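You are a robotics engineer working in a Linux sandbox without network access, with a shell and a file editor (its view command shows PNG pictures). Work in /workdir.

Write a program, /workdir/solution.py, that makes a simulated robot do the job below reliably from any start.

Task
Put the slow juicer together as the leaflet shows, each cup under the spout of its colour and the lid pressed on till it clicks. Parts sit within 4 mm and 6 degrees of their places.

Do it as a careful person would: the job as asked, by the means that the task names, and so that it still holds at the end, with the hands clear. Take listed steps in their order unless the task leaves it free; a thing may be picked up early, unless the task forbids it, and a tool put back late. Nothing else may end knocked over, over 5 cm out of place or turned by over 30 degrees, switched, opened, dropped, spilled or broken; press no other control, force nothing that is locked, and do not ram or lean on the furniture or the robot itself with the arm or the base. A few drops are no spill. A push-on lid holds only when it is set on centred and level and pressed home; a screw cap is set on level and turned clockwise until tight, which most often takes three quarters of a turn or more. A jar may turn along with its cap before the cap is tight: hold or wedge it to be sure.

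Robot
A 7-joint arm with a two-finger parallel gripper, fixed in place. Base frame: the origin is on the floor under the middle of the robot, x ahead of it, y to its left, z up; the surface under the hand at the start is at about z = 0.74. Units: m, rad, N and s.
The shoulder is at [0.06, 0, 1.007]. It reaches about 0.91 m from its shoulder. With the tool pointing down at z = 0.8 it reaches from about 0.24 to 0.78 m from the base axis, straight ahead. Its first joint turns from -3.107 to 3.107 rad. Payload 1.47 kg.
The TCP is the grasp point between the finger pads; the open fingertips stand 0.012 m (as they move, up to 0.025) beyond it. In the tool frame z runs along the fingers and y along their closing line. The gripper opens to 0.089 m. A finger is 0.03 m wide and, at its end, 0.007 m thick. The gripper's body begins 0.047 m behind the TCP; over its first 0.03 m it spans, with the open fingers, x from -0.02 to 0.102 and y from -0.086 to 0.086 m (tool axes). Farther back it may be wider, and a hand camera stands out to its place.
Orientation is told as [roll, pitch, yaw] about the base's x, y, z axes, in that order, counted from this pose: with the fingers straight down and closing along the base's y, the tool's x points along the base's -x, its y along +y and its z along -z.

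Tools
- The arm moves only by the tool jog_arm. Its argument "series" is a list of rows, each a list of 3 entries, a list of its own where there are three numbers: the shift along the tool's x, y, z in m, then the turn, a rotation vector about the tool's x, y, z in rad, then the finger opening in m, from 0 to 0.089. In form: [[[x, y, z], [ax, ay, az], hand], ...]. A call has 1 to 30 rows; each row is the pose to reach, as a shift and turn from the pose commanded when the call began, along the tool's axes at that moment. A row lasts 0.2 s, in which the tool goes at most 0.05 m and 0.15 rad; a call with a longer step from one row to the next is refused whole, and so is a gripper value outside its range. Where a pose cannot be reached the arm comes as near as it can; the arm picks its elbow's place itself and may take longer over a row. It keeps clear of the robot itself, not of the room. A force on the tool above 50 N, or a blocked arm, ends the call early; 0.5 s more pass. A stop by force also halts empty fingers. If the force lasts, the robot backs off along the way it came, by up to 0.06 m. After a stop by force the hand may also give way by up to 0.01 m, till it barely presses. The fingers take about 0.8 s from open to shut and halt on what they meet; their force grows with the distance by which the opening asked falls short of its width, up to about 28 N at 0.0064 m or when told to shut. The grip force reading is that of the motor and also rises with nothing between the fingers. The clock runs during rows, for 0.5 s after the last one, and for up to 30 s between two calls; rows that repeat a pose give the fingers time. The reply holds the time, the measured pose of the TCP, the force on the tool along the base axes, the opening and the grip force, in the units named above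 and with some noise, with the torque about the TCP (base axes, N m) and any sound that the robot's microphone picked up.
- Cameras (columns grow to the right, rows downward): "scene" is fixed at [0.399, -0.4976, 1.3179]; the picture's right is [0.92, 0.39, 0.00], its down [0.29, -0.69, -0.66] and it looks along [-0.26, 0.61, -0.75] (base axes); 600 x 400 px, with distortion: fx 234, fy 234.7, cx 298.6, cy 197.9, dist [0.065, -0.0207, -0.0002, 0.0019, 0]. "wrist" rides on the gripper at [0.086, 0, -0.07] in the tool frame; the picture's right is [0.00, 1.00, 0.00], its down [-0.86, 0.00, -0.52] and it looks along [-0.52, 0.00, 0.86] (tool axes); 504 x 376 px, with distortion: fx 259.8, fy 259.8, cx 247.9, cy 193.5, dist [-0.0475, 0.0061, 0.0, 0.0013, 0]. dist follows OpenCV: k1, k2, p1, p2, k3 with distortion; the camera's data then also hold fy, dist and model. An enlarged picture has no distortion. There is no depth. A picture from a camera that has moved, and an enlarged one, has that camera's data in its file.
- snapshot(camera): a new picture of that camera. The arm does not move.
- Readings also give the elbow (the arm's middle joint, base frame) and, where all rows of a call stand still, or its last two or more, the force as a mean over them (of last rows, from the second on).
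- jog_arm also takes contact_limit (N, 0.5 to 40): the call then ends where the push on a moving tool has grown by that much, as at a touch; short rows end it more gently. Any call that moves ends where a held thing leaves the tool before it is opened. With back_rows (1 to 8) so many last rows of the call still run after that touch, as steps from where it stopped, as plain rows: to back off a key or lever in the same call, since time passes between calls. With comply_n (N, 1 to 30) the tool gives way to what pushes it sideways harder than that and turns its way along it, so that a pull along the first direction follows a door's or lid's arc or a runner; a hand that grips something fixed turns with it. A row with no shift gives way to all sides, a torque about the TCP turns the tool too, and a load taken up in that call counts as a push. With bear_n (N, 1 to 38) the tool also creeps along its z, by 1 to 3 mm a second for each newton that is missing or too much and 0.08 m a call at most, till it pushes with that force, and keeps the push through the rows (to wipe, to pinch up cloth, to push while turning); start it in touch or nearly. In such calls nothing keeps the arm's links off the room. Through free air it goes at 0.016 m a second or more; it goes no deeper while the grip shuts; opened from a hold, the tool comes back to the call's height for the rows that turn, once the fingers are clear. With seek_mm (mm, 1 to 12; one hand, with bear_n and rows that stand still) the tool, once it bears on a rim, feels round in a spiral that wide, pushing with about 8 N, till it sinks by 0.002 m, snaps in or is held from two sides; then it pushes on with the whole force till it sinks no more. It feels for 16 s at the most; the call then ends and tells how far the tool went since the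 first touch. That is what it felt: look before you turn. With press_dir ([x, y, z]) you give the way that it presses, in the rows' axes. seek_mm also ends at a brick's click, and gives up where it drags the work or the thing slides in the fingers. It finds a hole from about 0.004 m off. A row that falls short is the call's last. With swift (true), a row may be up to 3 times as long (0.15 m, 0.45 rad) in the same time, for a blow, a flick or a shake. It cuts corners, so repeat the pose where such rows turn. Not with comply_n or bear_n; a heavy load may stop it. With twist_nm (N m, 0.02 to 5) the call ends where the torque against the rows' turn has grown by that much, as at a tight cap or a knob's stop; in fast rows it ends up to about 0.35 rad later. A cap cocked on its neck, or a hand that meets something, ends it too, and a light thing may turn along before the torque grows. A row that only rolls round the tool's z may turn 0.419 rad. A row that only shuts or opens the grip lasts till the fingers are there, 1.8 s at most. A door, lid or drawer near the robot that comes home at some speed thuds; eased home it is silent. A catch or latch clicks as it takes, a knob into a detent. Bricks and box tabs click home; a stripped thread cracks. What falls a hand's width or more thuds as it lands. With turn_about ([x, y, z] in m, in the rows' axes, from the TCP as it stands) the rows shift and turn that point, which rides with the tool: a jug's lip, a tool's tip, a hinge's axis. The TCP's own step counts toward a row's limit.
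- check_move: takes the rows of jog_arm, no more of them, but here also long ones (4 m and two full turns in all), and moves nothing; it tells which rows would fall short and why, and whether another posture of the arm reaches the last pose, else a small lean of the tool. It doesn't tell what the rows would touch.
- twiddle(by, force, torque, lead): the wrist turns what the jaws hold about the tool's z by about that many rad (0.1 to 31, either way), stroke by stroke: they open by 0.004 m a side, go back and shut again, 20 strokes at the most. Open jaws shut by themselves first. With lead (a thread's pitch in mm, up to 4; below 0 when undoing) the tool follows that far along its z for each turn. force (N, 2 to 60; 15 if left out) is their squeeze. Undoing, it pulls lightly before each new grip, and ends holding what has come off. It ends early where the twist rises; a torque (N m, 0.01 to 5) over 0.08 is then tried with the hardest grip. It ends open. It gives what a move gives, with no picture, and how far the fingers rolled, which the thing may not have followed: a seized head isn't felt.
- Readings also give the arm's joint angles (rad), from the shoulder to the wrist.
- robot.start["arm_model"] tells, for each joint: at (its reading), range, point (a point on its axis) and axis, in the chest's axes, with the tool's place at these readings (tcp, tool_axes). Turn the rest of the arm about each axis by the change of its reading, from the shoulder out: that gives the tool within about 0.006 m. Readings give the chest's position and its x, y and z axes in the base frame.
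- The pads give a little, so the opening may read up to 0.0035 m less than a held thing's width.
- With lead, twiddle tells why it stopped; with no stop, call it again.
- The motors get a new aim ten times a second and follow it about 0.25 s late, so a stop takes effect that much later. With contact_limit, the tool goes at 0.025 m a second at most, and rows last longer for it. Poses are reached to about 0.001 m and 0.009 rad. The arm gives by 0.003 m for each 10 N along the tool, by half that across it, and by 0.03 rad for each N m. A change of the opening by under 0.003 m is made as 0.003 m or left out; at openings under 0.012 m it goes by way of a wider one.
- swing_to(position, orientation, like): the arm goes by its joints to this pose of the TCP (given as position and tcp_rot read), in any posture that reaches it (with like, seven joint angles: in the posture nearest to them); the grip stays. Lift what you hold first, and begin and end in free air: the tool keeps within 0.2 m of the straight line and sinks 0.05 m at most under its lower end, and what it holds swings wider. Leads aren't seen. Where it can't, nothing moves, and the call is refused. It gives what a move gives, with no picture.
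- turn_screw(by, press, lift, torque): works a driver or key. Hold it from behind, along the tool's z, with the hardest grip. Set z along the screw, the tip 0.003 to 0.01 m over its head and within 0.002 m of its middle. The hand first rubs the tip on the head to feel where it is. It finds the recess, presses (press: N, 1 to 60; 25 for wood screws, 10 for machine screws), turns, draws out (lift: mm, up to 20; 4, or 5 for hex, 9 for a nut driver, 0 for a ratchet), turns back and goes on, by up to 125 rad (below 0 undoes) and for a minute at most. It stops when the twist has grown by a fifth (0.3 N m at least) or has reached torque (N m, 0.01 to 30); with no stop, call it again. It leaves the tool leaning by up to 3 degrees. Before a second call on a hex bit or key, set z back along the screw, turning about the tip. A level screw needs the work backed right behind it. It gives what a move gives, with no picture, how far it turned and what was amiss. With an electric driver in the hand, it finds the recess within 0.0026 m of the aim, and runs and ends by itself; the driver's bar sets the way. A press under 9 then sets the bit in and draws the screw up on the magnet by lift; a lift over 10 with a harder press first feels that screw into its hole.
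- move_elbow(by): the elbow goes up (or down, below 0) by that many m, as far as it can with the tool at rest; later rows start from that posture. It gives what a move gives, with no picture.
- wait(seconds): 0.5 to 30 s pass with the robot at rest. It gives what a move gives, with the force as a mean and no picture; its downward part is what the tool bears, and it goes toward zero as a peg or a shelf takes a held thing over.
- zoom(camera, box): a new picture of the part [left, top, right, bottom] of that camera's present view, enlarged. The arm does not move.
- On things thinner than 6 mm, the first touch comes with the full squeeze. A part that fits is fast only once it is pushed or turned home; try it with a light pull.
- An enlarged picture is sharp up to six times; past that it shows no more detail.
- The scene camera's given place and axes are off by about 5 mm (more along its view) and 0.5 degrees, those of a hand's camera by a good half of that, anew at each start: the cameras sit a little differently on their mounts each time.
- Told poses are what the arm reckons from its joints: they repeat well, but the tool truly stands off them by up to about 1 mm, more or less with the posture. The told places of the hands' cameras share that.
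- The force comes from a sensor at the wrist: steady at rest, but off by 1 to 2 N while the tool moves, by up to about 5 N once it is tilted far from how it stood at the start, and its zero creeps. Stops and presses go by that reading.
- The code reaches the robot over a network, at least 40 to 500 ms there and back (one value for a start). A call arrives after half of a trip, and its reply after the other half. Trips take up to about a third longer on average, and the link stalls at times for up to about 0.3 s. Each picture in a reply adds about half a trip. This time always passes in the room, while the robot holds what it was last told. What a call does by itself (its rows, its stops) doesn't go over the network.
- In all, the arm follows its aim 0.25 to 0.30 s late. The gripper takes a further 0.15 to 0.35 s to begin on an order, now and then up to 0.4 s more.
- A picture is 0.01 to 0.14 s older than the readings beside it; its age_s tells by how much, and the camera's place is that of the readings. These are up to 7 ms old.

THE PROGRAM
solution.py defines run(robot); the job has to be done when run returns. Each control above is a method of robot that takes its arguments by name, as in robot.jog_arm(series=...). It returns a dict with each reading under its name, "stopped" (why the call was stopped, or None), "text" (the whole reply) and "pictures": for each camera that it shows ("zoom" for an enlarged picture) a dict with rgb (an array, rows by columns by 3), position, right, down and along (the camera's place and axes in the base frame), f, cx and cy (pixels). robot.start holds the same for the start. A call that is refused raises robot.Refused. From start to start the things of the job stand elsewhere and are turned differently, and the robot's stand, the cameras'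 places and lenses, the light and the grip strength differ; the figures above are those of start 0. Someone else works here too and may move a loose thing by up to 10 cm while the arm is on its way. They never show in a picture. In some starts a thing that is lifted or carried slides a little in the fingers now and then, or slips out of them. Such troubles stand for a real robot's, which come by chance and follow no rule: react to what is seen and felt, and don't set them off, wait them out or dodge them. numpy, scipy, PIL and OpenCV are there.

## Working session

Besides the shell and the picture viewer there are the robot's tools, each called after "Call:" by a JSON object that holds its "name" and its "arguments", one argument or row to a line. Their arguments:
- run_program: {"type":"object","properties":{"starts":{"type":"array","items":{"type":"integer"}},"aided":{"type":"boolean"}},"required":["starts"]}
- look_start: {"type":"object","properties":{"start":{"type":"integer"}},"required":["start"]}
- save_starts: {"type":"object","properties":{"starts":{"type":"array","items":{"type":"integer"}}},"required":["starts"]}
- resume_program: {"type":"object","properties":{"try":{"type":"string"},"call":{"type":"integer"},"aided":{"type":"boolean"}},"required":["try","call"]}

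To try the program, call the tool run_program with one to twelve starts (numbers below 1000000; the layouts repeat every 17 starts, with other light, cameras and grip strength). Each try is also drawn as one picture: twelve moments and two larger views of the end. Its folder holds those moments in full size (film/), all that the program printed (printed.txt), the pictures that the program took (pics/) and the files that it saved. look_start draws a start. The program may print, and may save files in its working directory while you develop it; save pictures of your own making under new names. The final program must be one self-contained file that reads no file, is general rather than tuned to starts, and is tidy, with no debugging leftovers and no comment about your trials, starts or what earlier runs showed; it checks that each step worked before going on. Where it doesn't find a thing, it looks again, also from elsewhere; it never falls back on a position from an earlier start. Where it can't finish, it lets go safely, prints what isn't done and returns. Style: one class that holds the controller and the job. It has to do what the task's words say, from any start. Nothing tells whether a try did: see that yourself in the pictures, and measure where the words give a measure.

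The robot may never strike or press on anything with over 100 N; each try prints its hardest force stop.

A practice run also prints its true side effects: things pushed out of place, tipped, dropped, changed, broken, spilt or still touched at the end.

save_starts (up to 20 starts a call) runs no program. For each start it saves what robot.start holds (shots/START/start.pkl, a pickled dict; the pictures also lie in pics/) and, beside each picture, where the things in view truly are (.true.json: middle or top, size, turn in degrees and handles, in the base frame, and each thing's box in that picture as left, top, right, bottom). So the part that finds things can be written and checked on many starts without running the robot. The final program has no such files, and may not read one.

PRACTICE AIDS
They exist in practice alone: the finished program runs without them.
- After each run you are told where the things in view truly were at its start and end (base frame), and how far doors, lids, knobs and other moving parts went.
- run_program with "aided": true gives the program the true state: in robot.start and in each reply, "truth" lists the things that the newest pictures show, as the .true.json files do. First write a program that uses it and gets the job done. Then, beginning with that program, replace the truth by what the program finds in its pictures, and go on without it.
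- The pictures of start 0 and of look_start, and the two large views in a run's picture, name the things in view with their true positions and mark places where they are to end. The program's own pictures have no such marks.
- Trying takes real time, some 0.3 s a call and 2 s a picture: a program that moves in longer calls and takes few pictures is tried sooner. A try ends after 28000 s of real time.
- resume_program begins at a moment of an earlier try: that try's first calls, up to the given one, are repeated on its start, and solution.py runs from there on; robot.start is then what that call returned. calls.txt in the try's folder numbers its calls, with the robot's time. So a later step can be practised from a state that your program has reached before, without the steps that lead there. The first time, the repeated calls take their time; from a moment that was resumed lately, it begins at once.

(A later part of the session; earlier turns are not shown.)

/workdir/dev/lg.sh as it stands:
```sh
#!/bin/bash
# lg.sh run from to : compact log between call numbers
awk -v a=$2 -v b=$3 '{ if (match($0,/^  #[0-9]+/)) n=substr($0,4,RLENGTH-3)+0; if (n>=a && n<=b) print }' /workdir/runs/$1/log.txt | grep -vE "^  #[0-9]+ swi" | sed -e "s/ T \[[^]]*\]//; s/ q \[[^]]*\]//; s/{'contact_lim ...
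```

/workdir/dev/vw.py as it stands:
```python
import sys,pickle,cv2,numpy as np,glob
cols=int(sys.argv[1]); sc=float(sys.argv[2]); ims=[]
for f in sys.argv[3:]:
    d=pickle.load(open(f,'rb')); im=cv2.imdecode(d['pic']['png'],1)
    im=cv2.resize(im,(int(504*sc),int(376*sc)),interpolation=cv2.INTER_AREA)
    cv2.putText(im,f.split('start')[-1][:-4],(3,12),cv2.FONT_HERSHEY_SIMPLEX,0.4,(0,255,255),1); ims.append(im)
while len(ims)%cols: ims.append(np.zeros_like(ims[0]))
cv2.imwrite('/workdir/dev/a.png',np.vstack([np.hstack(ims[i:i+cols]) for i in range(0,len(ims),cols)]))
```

```bash
cd /workdir && python dev/ev2.py 026 45
```

```text
== 026_start132 790  | #39 ['out of reach, approached as far as the arm can: row 14 (row 14: the arm is stretched; s; INJECT pulp cup #58 [0.2404, 0.4445, 0.9144] thud; L#80 0.47e102t80; L#89 0.54e103t80; L#98 0.69e1t80; plan pulp cup 0:60/17; check#109 q0.89 e1 t80/80; stop#115; plan pulp cup 0:20/2; stop#124; still#125 q0.15 e39 t0/1; L#144 0.59e1t0; L#153 0.49e296t0; L#162 0.41e294t0; L#171 0.42e150t0; L#180 0.03e300t0; L#189 0.5e12t0; L#207 0.51e307t0; L#216 0.49e303t0; L#225 0.38e480t0; L#234 0.39e617t0; L#252 0.01e353t0; L#261 0.02e685t0; L#270 0.07e317t0; L#279 0.05e1086t0; REFUSED swing_to it found no way there; nothing moved; L#289 0.02e757t0; L#307 0.47e294t0; L#316 0.47e294t0; L#325 0.42e63t0; L#334 0.41e102t0; L#352 0.12e310t0; L#361 0.1e309t0; L#370 0.03e124t0; L#379 0.02e88t0; L#397 0.02e692t0; L#406 0.4e591t0; L#415 0.37e573t0; L#433 0.02e273t0; L#442 0.08e292t0; L#451 0.38e150t0; L#460 0.35e177t0; plan pulp cup 0:20/2; SLIP#469 z[0.1602, 0.5292, 0.9215]; L#490 0.44e286t0 ...
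== 026_start133 133 Stopped: the cage is out of reach. Not done: cage, | INJECT cage #109 [0.3401, 0.3609, 1.0358] thud; L#130 0.99e2t170; plan cage 1:70/1523 
== 026_start134 319 Stopped: the strainer was not found. Not done: str | INJECT juice cup #40 [0.2441, 0.4245, 0.8571] None; F#43=12; stop#44; check#45 q0.33 e19 t1/3; check#46 q1.18 e1 t3/3; left juice cup 5.2; is_se#55 q1.22 e1 t0/0; INJECT cage #118 [0.1483, 0.6232, 0.9283] None; L#140 1.18e0t0; plan cage 0:0/0; is_se#163 q1.07 e1 t0/0; INJECT strainer #176 [0.2912, 0.5294, 1.0631] thud; L#197 0.23e999tNone; L#224 0.01e999tNone; REFUSED swing_to it found no way there; nothing moved; REFUSED swing_to it found no way there; nothing moved; #234 ["out of reach, approached as far as the arm can: row 2 (row 2: the arm would meet the ro; #235 ["out of reach, approached as far as the arm can: row 1 (row 1: the arm would meet the ro; L#235 0.03e999tNone; L#262 0.03e999tNone; L#271 0.01e999tNone; L#289 0.01e999tNone; L#298 0.01e999tNone; L#316 0.01e999tNone 
== 026_start136 832 Stopped: the bowl is out of reach. Not done: bowl, | INJECT pulp cup #61 [0.4512, 0.3368, 0.9254] None; L#83 0.49e209t89; L#92 0.02e228t89; L#101 0.46e205t89; L#110 0.39e374t89; L#119 0.23e249t89; L#128 0.56e219t89; L#146 0.48e212t89; L#155 0.07e47t89; L#164 0.47e211t89; L#173 0.23e333t89; L#182 0.32e279t89; L#200 0.02e286t89; L#209 0.01e205t89; L#218 0.23e571t89; L#227 0.34e598t89; L#245 0.03e189t89; L#254 0.06e149t89; L#263 0.07e196t89; L#272 0.04e218t89; L#281 0.38e78t89; L#299 0.51e211t89; L#308 0.02e490t89; L#317 0.44e209t89; L#326 0.04e594t89; L#335 0.6e3t89; L#353 0.27e378t89; L#371 0.03e168t89; L#380 0.02e197t89; L#389 0.15e14t89; L#398 0.36e79t89; plan pulp cup 1:50/11; still#405 q0.57 e3 t92/89; plan pulp cup 1:70/13; plan pulp cup 0:50/22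; plan pulp cup 1:100/47; stop#434; still#435 q0.52 e9 t97/89; plan pulp cup 0:60/72; still#440 q0.46 e3 t98/89; stop#442; still#443 q0.54 e4 t95/89; plan pulp cup 0:90/33; still#448 q0.57 e5 t92/89; still#451 q0.57 e5 t92/89 ...
== 026_start138 351  | SLIP#154 z[0.5044, 0.2212, 0.8802]; L#175 1.03e1t0; plan auger 0:0/0; stop#199; is_se#204 q1.0 e0 t0/0; INJECT pusher #255 [0.5276, 0.2393, 0.8757] None; L#277 0.19e346t82; L#286 0.76e2t82; plan pusher 1:40/6; check#297 q1.42 e2 t77/76; stop#303; plan pusher 0:0/0; is_se#330 q1.0 e1 t0/0 
== 026_start139 107 Stopped: the juice cup was not found. Not done: ju | INJECT juice cup #38 [0.2528, 0.362, 0.9613] thud 
== 026_start140 563 Stopped: the pusher was not found. Not done: pushe | INJECT bowl #89 [0.4805, 0.357, 0.9406] None; check#91 q0.9 e3 t0/0; is_se#95 q1.13 e2 t0/0; INJECT auger #155 [0.5544, 0.2361, 0.974] None; L#177 0.98e4t84; plan auger 2:90/90; check#188 q0.81 e3 t84/84; check#191 q0.79 e3 t84/83; stop#193; plan auger 1:40/6; check#207 q0.92 e3 t62/61; check#210 q0.99 e3 t0/2; stop#211; plan auger 0:0/0; stop#234; check#235 q0.88 e4 t2/1; stop#239; is_se#244 q1.32 e3 t0/0; INJECT pusher #295 [0.4368, 0.3889, 1.171] thud; L#316 0.19e1562t85; L#325 0.34e1343t85; L#334 0.2e1411t85; L#343 0.24e1542t85; L#352 0.1e1373t85; L#370 0.07e1433t85; L#379 0.28e1551t85; L#388 0.1e1434t85; L#397 0.33e1568t85; L#415 0.07e1355t85; REFUSED swing_to it found no way there; nothing moved; L#425 0.03e976t85; L#443 0.04e1457t85; L#452 0.23e1554t85; L#461 0.07e1558t85; L#470 0.39e1340t85; L#488 0.25e1552t85; L#497 0.06e1493t85; L#506 0.22e1409t85; L#533 0.03e1479t85; L#542 0.21e1549t85; L#551 0.03e1431t85; L#560 0.02e1352t85 
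== 026_start141 385  | INJECT bowl #80 [0.6247, 0.3307, 0.9289] None; L#101 1.19e1t6; plan bowl 0:0/0; check#112 q1.15 e1 t5/5; is_se#124 q1.13 e0 t0/0; INJECT lid #214 [0.6281, -0.0509, 0.9505] None; L#236 1.2e2t5; plan lid 0:0/0; check#247 q1.21 e1 t5/5; is_se#261 q1.17 e2 t0/0; INJECT pusher #289 [0.4964, -0.214, 0.8727] None; L#311 0.06e513t97; L#320 0.84e1t97; plan pusher 0:70/15; check#331 q1.28 e1 t80/80; stop#335; plan pusher 0:5/0; is_se#364 q1.06 e1 t0/0 
```

```bash
cd /workdir && dev/lg.sh 026_start132 109 125 135; python dev/ev2.py 026_start136 200 | tr ';' '\n' | tail -n +44 | tr '\n' ';' | cut -c1-1500; python dev/vw.py 4 .65 runs/026_start132/v125* runs/026_start132/v141* runs/026_start132/v132* runs/026_start132/v150* runs/026_start136/v071* runs/026_start136/v125* runs/026_start136/v332* runs/026_start136/v405* $(ls runs/026_start136/v*bowl_overview* | sed -n 2p) $(ls runs/026_start136/v*bowl_confirm* | tail -2 | head -1) runs/026_start133/v127* runs/026_start133/v118*
```

```text
  #110 jog 2  [0.3069, 0.3635, 0.9555] [-0.541, -0.278, 2.585] F [0.3, 0.7, -0.6] g 0.0564 17.8 
  #111 jog 16  [0.238, 0.4366, 0.957] [-0.353, 0.429, -2.801] F [1.0, 0.6, -0.4] g 0.0564 18.0 
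  #112 jog 15  [0.1566, 0.4892, 0.9542] [-0.007, 1.04, -1.75] F [0.2, 0.4, -0.5] g 0.0564 18.4 
check_grip pulp cup #113 q 0.73 d [-0.1  0.1  0.4] [-0.   0.1  0. ] at [0.1584 0.4976 0.9331] err [ 0.4  0.6 -0.9] ttilt 1 tilt 0.5 0.9
  #114 jog 20 c3 [0.157, 0.4904, 0.8746] [0.005, 1.051, -1.74] F [0.2, 0.6, -0.4] g 0.0564 17.5 
  #115 jog 19 c3 [0.1571, 0.4903, 0.8139] [-0.009, 1.042, -1.754] F [0.1, 0.5, 0.0] g 0.0564 18.8 ['STOP17
  #116 jog 2  [0.1561, 0.4906, 0.814] [-0.009, 1.042, -1.754] F [0.1, 0.8, 0.1] g 0.0792 0.0 
  #117 jog 5  [0.1558, 0.4898, 0.85] [-0.009, 1.042, -1.754] F [0.4, 0.6, 0.1] g 0.0792 0.0 
  #118 jog 5  [0.1559, 0.4896, 0.9497] [-0.005, 1.045, -1.749] F [-0.1, 0.7, 0.2] g 0.0792 0.1 
plan pulp cup 0 20.0 1.9 0.092
  #119 jog 4  [0.156, 0.4894, 1.0164] [-0.004, 1.046, -1.747] F [0.7, 0.5, 0.2] g 0.0792 0.0 
  #121 jog 5  [0.1563, 0.5012, 0.9206] [-0.011, -0.346, -0.52] F [0.2, 0.5, 0.1] g 0.0792 0.1 
still_there pulp cup #122 q 0.96 d [-2.2 -0.4 -0.5] [ 0.2  0.  -0. ] at [0.1566 0.498  0.7924] err [-0.4 -0.   0.4] ttilt 0 tilt 0.2 0.
  #123 jog 6 c8 [0.1543, 0.4992, 0.8751] [0.002, -0.349, -0.525] F [0.5, 0.5, 0.0] g 0.0792 0.0 
  #124 jog 14 c5 [0.154, 0.5, 0.8517] [0.009, -0.342, -0.529] F [-0.1, 0.6, 1.3] g 0.0797 0.6 ['STOP11
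still_there pulp cup #125 q 0.15 d [-9.2 -6.8 -0. ] [-0.1 -0.1 -0. ] at [0.1471 0.4913 0.7923] err [-15.9 -35.7  -0.7] ttilt 1 tilt 0.1
 still#448 q0.57 e5 t92/89; still#451 q0.57 e5 t92/89; plan pulp cup 1:70/15; plan pulp cup 1:80/22; still#468 q0.56 e6 t91/89; SLIP#473 z[0.3771, 0.4238, 0.8871]; L#494 0.48e224t89; L#503 0.43e223t89; L#512 0.16e572t89; L#521 0.71e4t89; plan pulp cup 1:60/15; check#532 q0.87 e2 t88/89; stop#536; plan pulp cup 0:10/1; still#543 q0.51 e7 t1/10; still#546 q0.17 e49 t0/0; L#565 0.76e5t0; plan pulp cup 0:10/1; is_se#588 q1.25 e2 t0/0; INJECT bowl #601 [0.5359, 0.156, 0.982] None; L#622 0.1e239t90; L#631 0.17e312t90; L#640 0.52e202t90; L#649 0.14e279t90; L#658 0.06e399t90; L#667 0.3e118t90; L#676 0.42e142t90; L#694 0.01e312t90; L#703 0.54e206t90; L#712 0.29e273t90; L#721 0.12e571t90; L#739 0.13e230t90; L#748 0.01e267t90; L#757 0.5e206t90; L#766 0.02e237t90; L#775 0.05e942t90; L#793 0.08e209t90; L#802 0.03e550t90; L#811 0.05e740t90; L#829 0.86e5t90; plan bowl 0:60/1017 ;Traceback (most recent call last):
  File "/workdir/dev/vw.py", line 4, in <module>
    d=pickle.load(open(f,'rb')); im=cv2.imdecode(d['pic']['png'],1)
                  ~~~~^^^^^^^^
FileNotFoundError: [Errno 2] No such file or directory: 'runs/026_start132/v141*'
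```

View /workdir/dev/a.png

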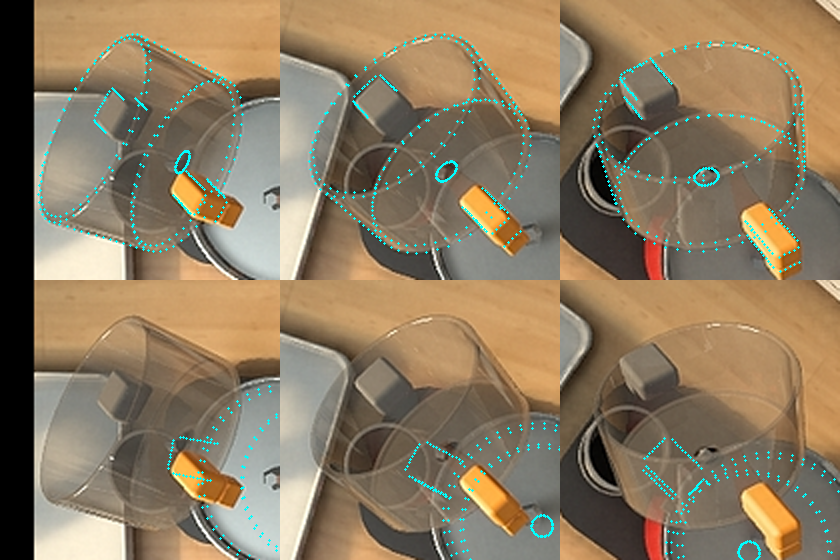

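```bash
cd /workdir && ls && ls dev && sed -n 1,330p dev/main3.py
```

```text
dev
log.txt
pics
runs
shots
solution.py
start0
a.png
aid0.py
aid1.py
aid2.py
b.png
ba.py
base.py
cal.pkl
cal0.npy
cal0.py
cal1.npy
cen.pkl
cols.pkl
data.py
ev.py
ev2.py
fit_auger.pkl
fit_base.pkl
fit_bowl.pkl
fit_cage.pkl
fit_juice cup.pkl
fit_lid.pkl
fit_pusher.pkl
fit_strainer.pkl
geo.py
gr.py
hand.py
lg.sh
lk.py
ly.py
lying.pkl
m2.py
m_scene0.png
m_scene1.png
m_wrist0.png
m_wrist1.png
main0.py
main1.py
main2.py
main3.py
mc.pkl
mk.sh
mont.py
mounts.pkl
mv.py
o0.txt
o1.txt
ov.py
res0.pkl
res1.pkl
rz.py
rz_auger.png
rz_base.png
rz_bowl.png
rz_cage.png
rz_juice-cup.png
rz_lid.png
rz_pusher.png
rz_strainer.png
rzm.py
short.sh
slips.py
sm.py
sol_018.py
t1.py
t10.py
t11.py
t12.py
t13.py
t14.py
t15.py
t16.py
t17.py
t18.py
t19.py
t2.py
t20.py
t21.py
t22.py
t23.py
t24.py
t25.py
t3.py
t4.py
t5.py
t6.py
t7.py
t8.py
t9.py
tplan.py
truths.txt
vis.py
vw.py
"""Put the slow juicer together, guided by the wrist camera and the force sensor.

Poses are 4 x 4 matrices in the robot's base frame. A part's frame lies in the middle of its foot, with z up its
axis and x toward the orange side. A grip is the tool's pose in the frame of the part that it holds.
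"""
from collections import namedtuple

import cv2
import numpy as np
from scipy.spatial.transform import Rotation

X, Y, Z = np.eye(3)
TABLE, TRAY_RIM = .74, .753
AZIMUTHS, RADII = (-1.15, 1.75), (.24, .9)
inverse = np.linalg.inv


# Geometry

def frame(shift=(0, 0, 0), turn=(0, 0, 0)):
    shift, turn = np.broadcast_arrays(np.asarray(shift, float), np.asarray(turn, float))
    pose = np.zeros(shift.shape[:-1] + (4, 4))
    pose[..., :3, :3] = Rotation.from_rotvec(turn.reshape(-1, 3).copy()).as_matrix().reshape(*shift.shape, 3)
    pose[..., :3, 3] = shift
    pose[..., 3, 3] = 1
    return pose


def turned(axis, angle):
    return frame(turn=np.multiply.outer(angle, axis))


def raised(pose, by):
    return frame(np.multiply.outer(by, Z)) @ pose


def turn_of(pose):
    return Rotation.from_matrix(pose[..., :3, :3]).as_rotvec()


def moved(pose, points):
    return points @ np.swapaxes(pose[..., :3, :3], -1, -2) + pose[..., None, :3, 3]


def apart(pose, other):
    """The distance between two poses, seen from above."""
    return np.linalg.norm(pose[..., :2, 3] - other[..., :2, 3], axis=-1)


def tilt_of(pose):
    return np.arccos(pose[..., 2, 2].clip(-1, 1))


def is_toppled(pose):
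    return tilt_of(pose) > .8


def levelled(pose):
    return frame(pose[:3, 3], np.arctan2(pose[1, 0] - pose[0, 1], pose[0, 0] + pose[1, 1]) * Z)


def wrap(angle):
    return (angle + np.pi) % (2 * np.pi) - np.pi


def hoop(radius, height, x=0, count=12):
    angle = np.arange(count) * 2 * np.pi / count
    return np.c_[x + radius * np.cos(angle), radius * np.sin(angle), np.full(count, height)]


# The hand

DOWN = turned(Y, np.pi)
CAMERA = np.array([[0, -.8555, -.5177, .086], [1, 0, 0, 0], [0, -.5177, .8555, -.07], [0, 0, 0, 1]])
BODY_BALLS = np.array([(x, y, z, .015) for y in (-.035, 0, .035) for x, z in (
    (-.008, -.062), (.015, -.062), (.04, -.062), (.065, -.062), (.087, -.062), (.087, -.09),
    (-.022, -.078), (-.045, -.089), (-.045, -.11))] + [(0, 0, z, .05) for z in (-.13, -.17, -.21, -.25)])


def fingertip(gap):
    """How far the fingertips stand beyond the grasp point."""
    return np.sqrt(.055 ** 2 - (gap / 2 - .009) ** 2) - .030


def finger_balls(gap):
    """Balls (x, y, z, radius) that cover the fingers and their links."""
    tip, balls = fingertip(gap), []
    for side in (-1, 1):
        balls += [(x, side * (gap / 2 + .0045 + .07 * back), tip - back, .0055 + .07 * back)
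                  for x in (-.011, 0, .011) for back in (.005, .012, .02, .028, .036)]
        pivot = side * (gap / 2 + .013), tip - .045
        for root in ((side * (.05 + .25 * gap), tip - .072), (side * .015, -.065)):
            balls += [(x, y, z, .012) for x in (-.005, .005) for y, z in np.linspace(pivot, root, 5)]
    return np.array(balls)


# The parts

Shape = namedtuple('Shape', 'edges wall solid colour marks usual')
Part = namedtuple('Part', 'height solids seat entry floor wall width depth folds lying')


def rims(profile, x=0, clear=False, ring=False):
    """Edge samples (point, direction, the two faces that meet there) of a turned profile of (radius, height)."""
    out = hoop(1, 0, count=48)
    first, last = (profile[-1], profile[0]) if ring else ((0, profile[0][1]), (0, profile[-1][1]))
    faces = [dr * Z - dz * out for dr, dz in np.diff([first, *profile, last], axis=0)]
    return np.vstack([np.stack([x * X + r * out + z * Z, np.cross(Z, out), *((out, -out) if clear else faces[k:k + 2])], 1)
                      for k, (r, z) in enumerate(profile)])


def bar(start, end, *faces):
    span = np.subtract(end, start)
    length = np.linalg.norm(span)
    return np.array([[start + share * span, span / length, *faces] for share in np.linspace(.12, .88, int(length / 3) + 1)])


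def spout(near, far, half, bottom, top):
    levels = (bottom, -Z), (top, Z)
    return np.vstack([bar((near, y, z), (far, y, z), y * Y, face) for y in (-half, half) for z, face in levels]
                     + [bar((far, -half, z), (far, half, z), far * X, face) for z, face in levels])


def shape(edges, wall, colour, marks, usual, solid=True):
    """How a part looks, from mm: its sharp edges, its round wall, points of a known colour and its usual match."""
    edges = np.vstack(edges)
    edges[:, 0] /= 1000
    slices = [(r / 1000, z / 1000, (b[0] - a[0]) / (b[1] - a[1])) for a, b in zip(wall, wall[1:]) if a[1] != b[1]
              for r, z in np.linspace(a, b, int(abs(b[1] - a[1]) / 5) + 4)[1:-1]]
    return Shape(edges, np.array(slices), solid, np.array(colour), marks / 1000, usual)


# Least and most of log red/green, log green/blue and brightness.
ORANGE = (.28, .45, 0), (1, 3, 2)
GREEN = (-1, .3, 0), (-.2, 2, 2)
BROWN = (.06, .02, 0), (.4, .22, 1.38)
GREY = (-.16, -.12, 0), (.2, .14, 1.5)
BLACK = (-.16, -.12, 1.1), (.12, .11, 1.38)

AXIS = np.linspace((0, 0, 10), (0, 0, 85), 12)
CUP = [(26, 95), (28.8, 95), (26.9, 2)]
RING = [(27.8, 16), (32.1, 17.5)]
POSTS = [bar(foot, foot + 40 * Z, Z, -Z) for side in (-.1, .1) for foot in moved(turned(Z, side), hoop(51, 10, count=6))]
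SHAPES = {
    'base': shape([rims([(58.9, 140.5), (62.7, 142)], clear=True), rims(RING, 102, True), rims(RING, -102, True)],
                  [(62.7, 142), (62, 12)], ORANGE, hoop(30, 16, 102), .45),
    'juice cup': shape([rims(CUP)], CUP, ORANGE, AXIS, .42),
    'cage': shape([rims([(49.5, 68.2), (52.7, 68.1), (52.7, 52), (48.9, 52.3)], ring=True),
                   rims([(48.9, 8), (52.9, 8), (52.9, 0), (48.9, 0)], ring=True), *POSTS],
                  [(52.7, 68), (52.7, 52)], GREEN, hoop(51.4, 66), .35, solid=False),
    'strainer': shape([rims([(42.5, 82), (46.7, 82), (46.7, 64), (30, 1)])],
                      [(46.7, 82), (46.7, 64), (44, 64), (30, 1)], BLACK, hoop(44.8, 80), .4),
    'lid': shape([rims([(21.4, 123.4), (25.4, 125), (25.4, 56.4), (55.8, 55.5), (56.9, 14.4), (62.5, 15.6), (62.2, 5)],
                       clear=True)], [(25.4, 124), (25.4, 56)], GREY, hoop(60, 12), .28, solid=False),
    'bowl': shape([rims([(54.6, 58), (57.8, 57.5), (57.5, 1), (54.4, 4.1), (7.3, 2.6)], clear=True),
                   spout(60, 95.3, 7.3, 14.3, 26.3), spout(-60, -95.5, 12.5, 12.3, 28)],
                  [(57.8, 57), (57.8, 1)], ORANGE, hoop(4, 22, 80), .28, solid=False),
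    'auger': shape([rims([(9, 91.4), (11, 89.2), (11, 70.4), (28, 56.4), (20, 0)])],
                   [(11, 89), (11, 70), (28, 56), (20.5, 0)], BROWN, np.vstack([hoop(19, 55), AXIS[:4]]), .33),
    'pusher': shape([rims([(22, 88.2), (25.9, 84), (25.9, 66), (20, 66), (20.1, 3)])],
                    [(25.9, 84), (25.9, 66), (20, 66), (20, 3)], BLACK, AXIS, .36),
    'pulp cup': shape([rims(CUP)], CUP, GREY, hoop(20, 85), .42),
}

# solids: the cylinders (x, radius, bottom, top) that hold the part; seat: its place (x, z) on the base;
# entry: the height at which it meets the others; floor: the height that the fingers must stay above;
# wall: the radius at which it is pinched, 0 to take it round; width, depth: of the grip; folds: its symmetry;
# lying: its tilt and the height of its middle when it lies on its side.
PARTS = {
    'base': Part(.166, [(0, .063, 0, .143), (.03, .04, 0, .16), (-.03, .04, 0, .16), (.09, .06, 0, .016),
                        (-.09, .06, 0, .016)], (0, 0), 0, 0, 0, 0, 0, 1, (1.57, .063)),
    'juice cup': Part(.095, [(0, .029, 0, .095)], (.102, .012), .016, 0, 0, .057, .024, 36, (1.55, .028)),
    'pulp cup': Part(.095, [(0, .029, 0, .095)], (-.102, .012), .016, 0, 0, .057, .024, 36, (1.55, .028)),
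    'bowl': Part(.058, [(0, .058, 0, .058), (.08, .018, 0, .025), (-.08, .02, 0, .03)],
                 (0, .135), .166, .160, .0562, .005, .028, 1, (1.57, .058)),
    'cage': Part(.068, [(0, .053, 0, .068)], (0, .139), .193, .193, .0513, .006, .020, 6, (1.57, .053)),
    'strainer': Part(.082, [(0, .047, 0, .082)], (0, .139), .207, .207, .0447, .007, .018, 36, (1.31, .039)),
    'auger': Part(.091, [(0, .031, 0, .065), (0, .011, 0, .091)], (0, .143), .221, 0, 0, .022, .019, 36, (1.45, .03)),
    'lid': Part(.125, [(0, .063, 0, .057), (0, .026, 0, .125)], (0, .1845), .193, 0, 0, .051, .040, 36, (1.72, .054)),
    'pusher': Part(.088, [(0, .026, 0, .088)], (0, .2415), .308, .308, 0, .052, .019, 36, (1.48, .024)),
}
STEPS = list(PARTS)[1:]
CUPS = STEPS[:2]

# How far a pose may be off, as shifts and turns.
STANDING = [.005, .005, .003, .01, .01, .1]
FALLEN = [.005, .005, .005, .06, .06, .1]
HELD = [.0015, .0015, .005, .01, .02, .03]
SEATED = [.0015, .0015, .004, .01, .01, .03]
MOUNT = [.002, .002, .002, .005, .005, .005]


def middle_of(name):
    return frame(PARTS[name].height / 2 * Z)


# Matching shapes with pictures

View = namedtuple('View', 'camera focal centre edges colours')


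def project(view, points):
    return points[..., :2] / np.maximum(points[..., 2:], .005) * view.focal + view.centre


def sample(image, pixels):
    batches = np.array_split(np.float32(pixels.reshape(len(pixels), -1, 2)), len(pixels) // 30000 + 1)
    return np.vstack([cv2.remap(image, some, None, cv2.INTER_LINEAR) for some in batches]).reshape(*pixels.shape[:-1], -1)


def digest(picture, gap):
    """Reduce a picture to thin edges and colours, each with a last layer that is 0 on the fingers."""
    camera = frame(picture['position'])
    camera[:3, :3] = np.transpose([picture[axis] for axis in ('right', 'down', 'along')])
    view = View(camera, picture['f'], np.array([picture['cx'], picture['cy']]), None, None)
    rgb = picture['rgb'].astype(np.float32)
    tone = cv2.GaussianBlur(np.log(rgb + 80), (0, 0), 1)
    slope = ((cv2.Sobel(tone, -1, 1, 0) + 1j * cv2.Sobel(tone, -1, 0, 1)) ** 2).mean(2)
    size, angle = abs(slope), np.angle(slope)
    pixels, across = np.dstack(np.indices(size.shape)[::-1]), np.dstack([np.cos(angle / 2), np.sin(angle / 2)])
    ridge = size >= np.maximum(sample(size, pixels + across), sample(size, pixels - across))[..., 0]
    strength = 1.5 * ridge * size / (size + 16 * np.percentile(size, 30) + 1e-6)
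    edges = cv2.GaussianBlur(np.dstack([strength, strength * np.cos(angle), strength * np.sin(angle)]), (0, 0), .6)
    colours = cv2.GaussianBlur(np.log(rgb + 10), (0, 0), 1.5) @ [[1, 0, .1], [-1, 1, .1], [0, -1, .1]]
    free, balls = np.ones(size.shape, np.uint8), finger_balls(gap)
    places = moved(inverse(CAMERA), balls[:, :3])
    for pixel, radius in zip(project(view, places), view.focal * balls[:, 3] / places[:, 2]):
        cv2.circle(free, pixel.astype(int).tolist(), int(radius) + 2, 0, -1)
    return view._replace(edges=np.float32(np.dstack([edges, free])), colours=np.float32(np.dstack([colours, free])))


def outline(name, eyes, stride):
    """Points and directions of a part's edges and contours, and whether they show from these eyes."""
    model, eyes = SHAPES[name], eyes[:, None]
    points, along, *faces = model.edges[::stride].swapaxes(0, 1)
    seen = np.any([((eyes - points) * face).sum(-1) > 0 for face in faces], axis=0)
    radius, height, slope = np.tile(model.wall[::stride], (2, 1)).T
    graze = (radius + slope * (eyes[..., 2] - height)) / np.hypot(eyes[..., 0], eyes[..., 1])
    angle = np.arctan2(eyes[..., 1], eyes[..., 0]) + np.repeat([1, -1], len(radius) // 2) * np.arccos(graze.clip(-1, 1))
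    out = np.dstack([np.cos(angle), np.sin(angle), 0 * angle])
    points = np.hstack([np.tile(points, (len(eyes), 1, 1)), out * radius[:, None] + np.outer(height, Z)])
    along = np.hstack([np.tile(along, (len(eyes), 1, 1)), out * slope[:, None] + Z])
    seen = np.hstack([seen, abs(graze) < .9])
    ray = eyes - points
    flat, drift = points[..., 0] + 1j * points[..., 1], (ray[..., 0] + 1j * ray[..., 1]) / ray[..., 2]
    for radius, height, _ in model.wall if model.solid else ():
        rise = height - points[..., 2]
        seen &= (rise * ray[..., 2] <= 0) | (abs(flat + rise * drift) > radius - .0005)
    return points, along, seen


def trace(name, view, placings, reach, stride=1):
    """For a part at these poses in the camera's frame, find the edges within reach (pixels) of its outline."""
    points, along, seen = outline(name, inverse(placings)[:, :3, 3], stride)
    pixels = project(view, moved(placings, points))
    way = project(view, moved(placings, points + .001 * along)) - pixels
    angle = np.arctan2(way[..., :1], -way[..., 1:]).astype(np.float32)
    normals = np.dstack([np.cos(angle), np.sin(angle)])
    offsets = np.arange(-int(2.2 * reach), int(2.2 * reach) + 1, dtype=np.float32)
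    across = np.float32(pixels)[:, :, None] + offsets[:, None] * normals[:, :, None]
    strength, cos, sin, free = np.moveaxis(sample(view.edges, across), -1, 0)
    agree = (cos * np.cos(2 * angle) + sin * np.sin(2 * angle)) / (strength + 1e-6)
    support = strength * np.maximum(agree, 0) ** 8 * np.exp(-.5 * (offsets / reach) ** 2)
    shift = (support ** 2 * offsets).sum(-1) / ((support ** 2).sum(-1) + 1e-6)
    seen &= free.min(-1) > .5
    return points, normals, np.minimum(support.max(-1), 1) * seen, shift, seen


def edge_match(name, views, poses, mount, reach=1.2, stride=1, doubt=30):
    """How well the outline is borne out at each pose; about 1 where the part really is."""
    matches = []
    for some in np.array_split(poses, len(poses) // 500 + 1):
        traces = [trace(name, view, inverse(view.camera @ mount) @ some, reach, stride)[2::2] for view in views]
        found, shown = np.sum(traces, axis=(0, 3))
        matches.append(found / (shown + doubt / stride) / SHAPES[name].usual)
    return np.concatenate(matches)


def colour_match(name, views, poses, mount):
    model, hits, shown = SHAPES[name], .5, 1
    for view in views:
        found = sample(view.colours, project(view, moved(inverse(view.camera @ mount) @ poses, model.marks)))
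        excess = np.maximum(model.colour[0] - found[..., :3], found[..., :3] - model.colour[1]).max(-1)
        hits, shown = hits + ((1 - excess / .06).clip(0, 1) * found[..., 3]).sum(1), shown + found[..., 3].sum(1)
    return hits / shown


def likeness(name, views, poses, mount, reach=1.2, stride=1):
    """Outline and colour together; poses that show in several views count for more."""
    edges = np.minimum(edge_match(name, views, poses, mount, reach, stride, 120), reach)
    return edges * np.minimum(.1 + colour_match(name, views, poses, mount), 1)


def varied(poses, mount, changes, pivot):
    """Apply changes: six numbers for the part, about the pivot, and perhaps six more for the camera's mount."""
    if changes.shape[-1] > 6:
        mount = mount @ frame(changes[..., 6:9], changes[..., 9:])
    return poses @ pivot @ frame(changes[..., :3], changes[..., 3:6]) @ inverse(pivot), mount


def fit(name, views, poses, mount, spread, steps, pivot=np.eye(4), widest=4):
    """Pull outlines onto the pictures' edges. Steps are departures from the poses, in units of the spread."""
    count = len(spread)
    for reach in np.geomspace(widest, 1.1, 3 * widest):
        parts, mounts = varied(poses, mount, (steps + .01 * np.eye(count + 1, count, -1)[:, None]) * spread, pivot)
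        stiffness, pull = np.eye(count), -steps
        for view in views:
            placings = inverse(view.camera @ mounts) @ parts
            points, normals, support, shift, _ = trace(name, view, placings[0], reach)
            pixels = project(view, moved(placings, points))
            slopes = ((pixels[1:] - pixels[0]) * normals).sum(-1).swapaxes(0, 1) / .01
            weighted = .3 * support[:, None] * slopes
            stiffness, pull = stiffness + weighted @ slopes.swapaxes(1, 2), pull + (weighted * shift[:, None]).sum(-1)
        steps = steps + np.linalg.solve(stiffness, pull[..., None])[..., 0]
    return (*varied(poses, mount, steps * spread, pivot), steps)


def best(options, merits, count):
    return options[np.argsort(-merits)[:count]]


def scattered(name, poses, merits, each):
    """The best poses in order of merit, at most so many from each place."""
    poses = best(poses, merits, 800)
    middles = poses @ middle_of(name)
    return poses[np.tril(apart(middles[:, None], middles) < .04, -1).sum(1) < each]


class Juicer:
    """The controller and the job. Steps that cannot be done raise RuntimeError."""
```

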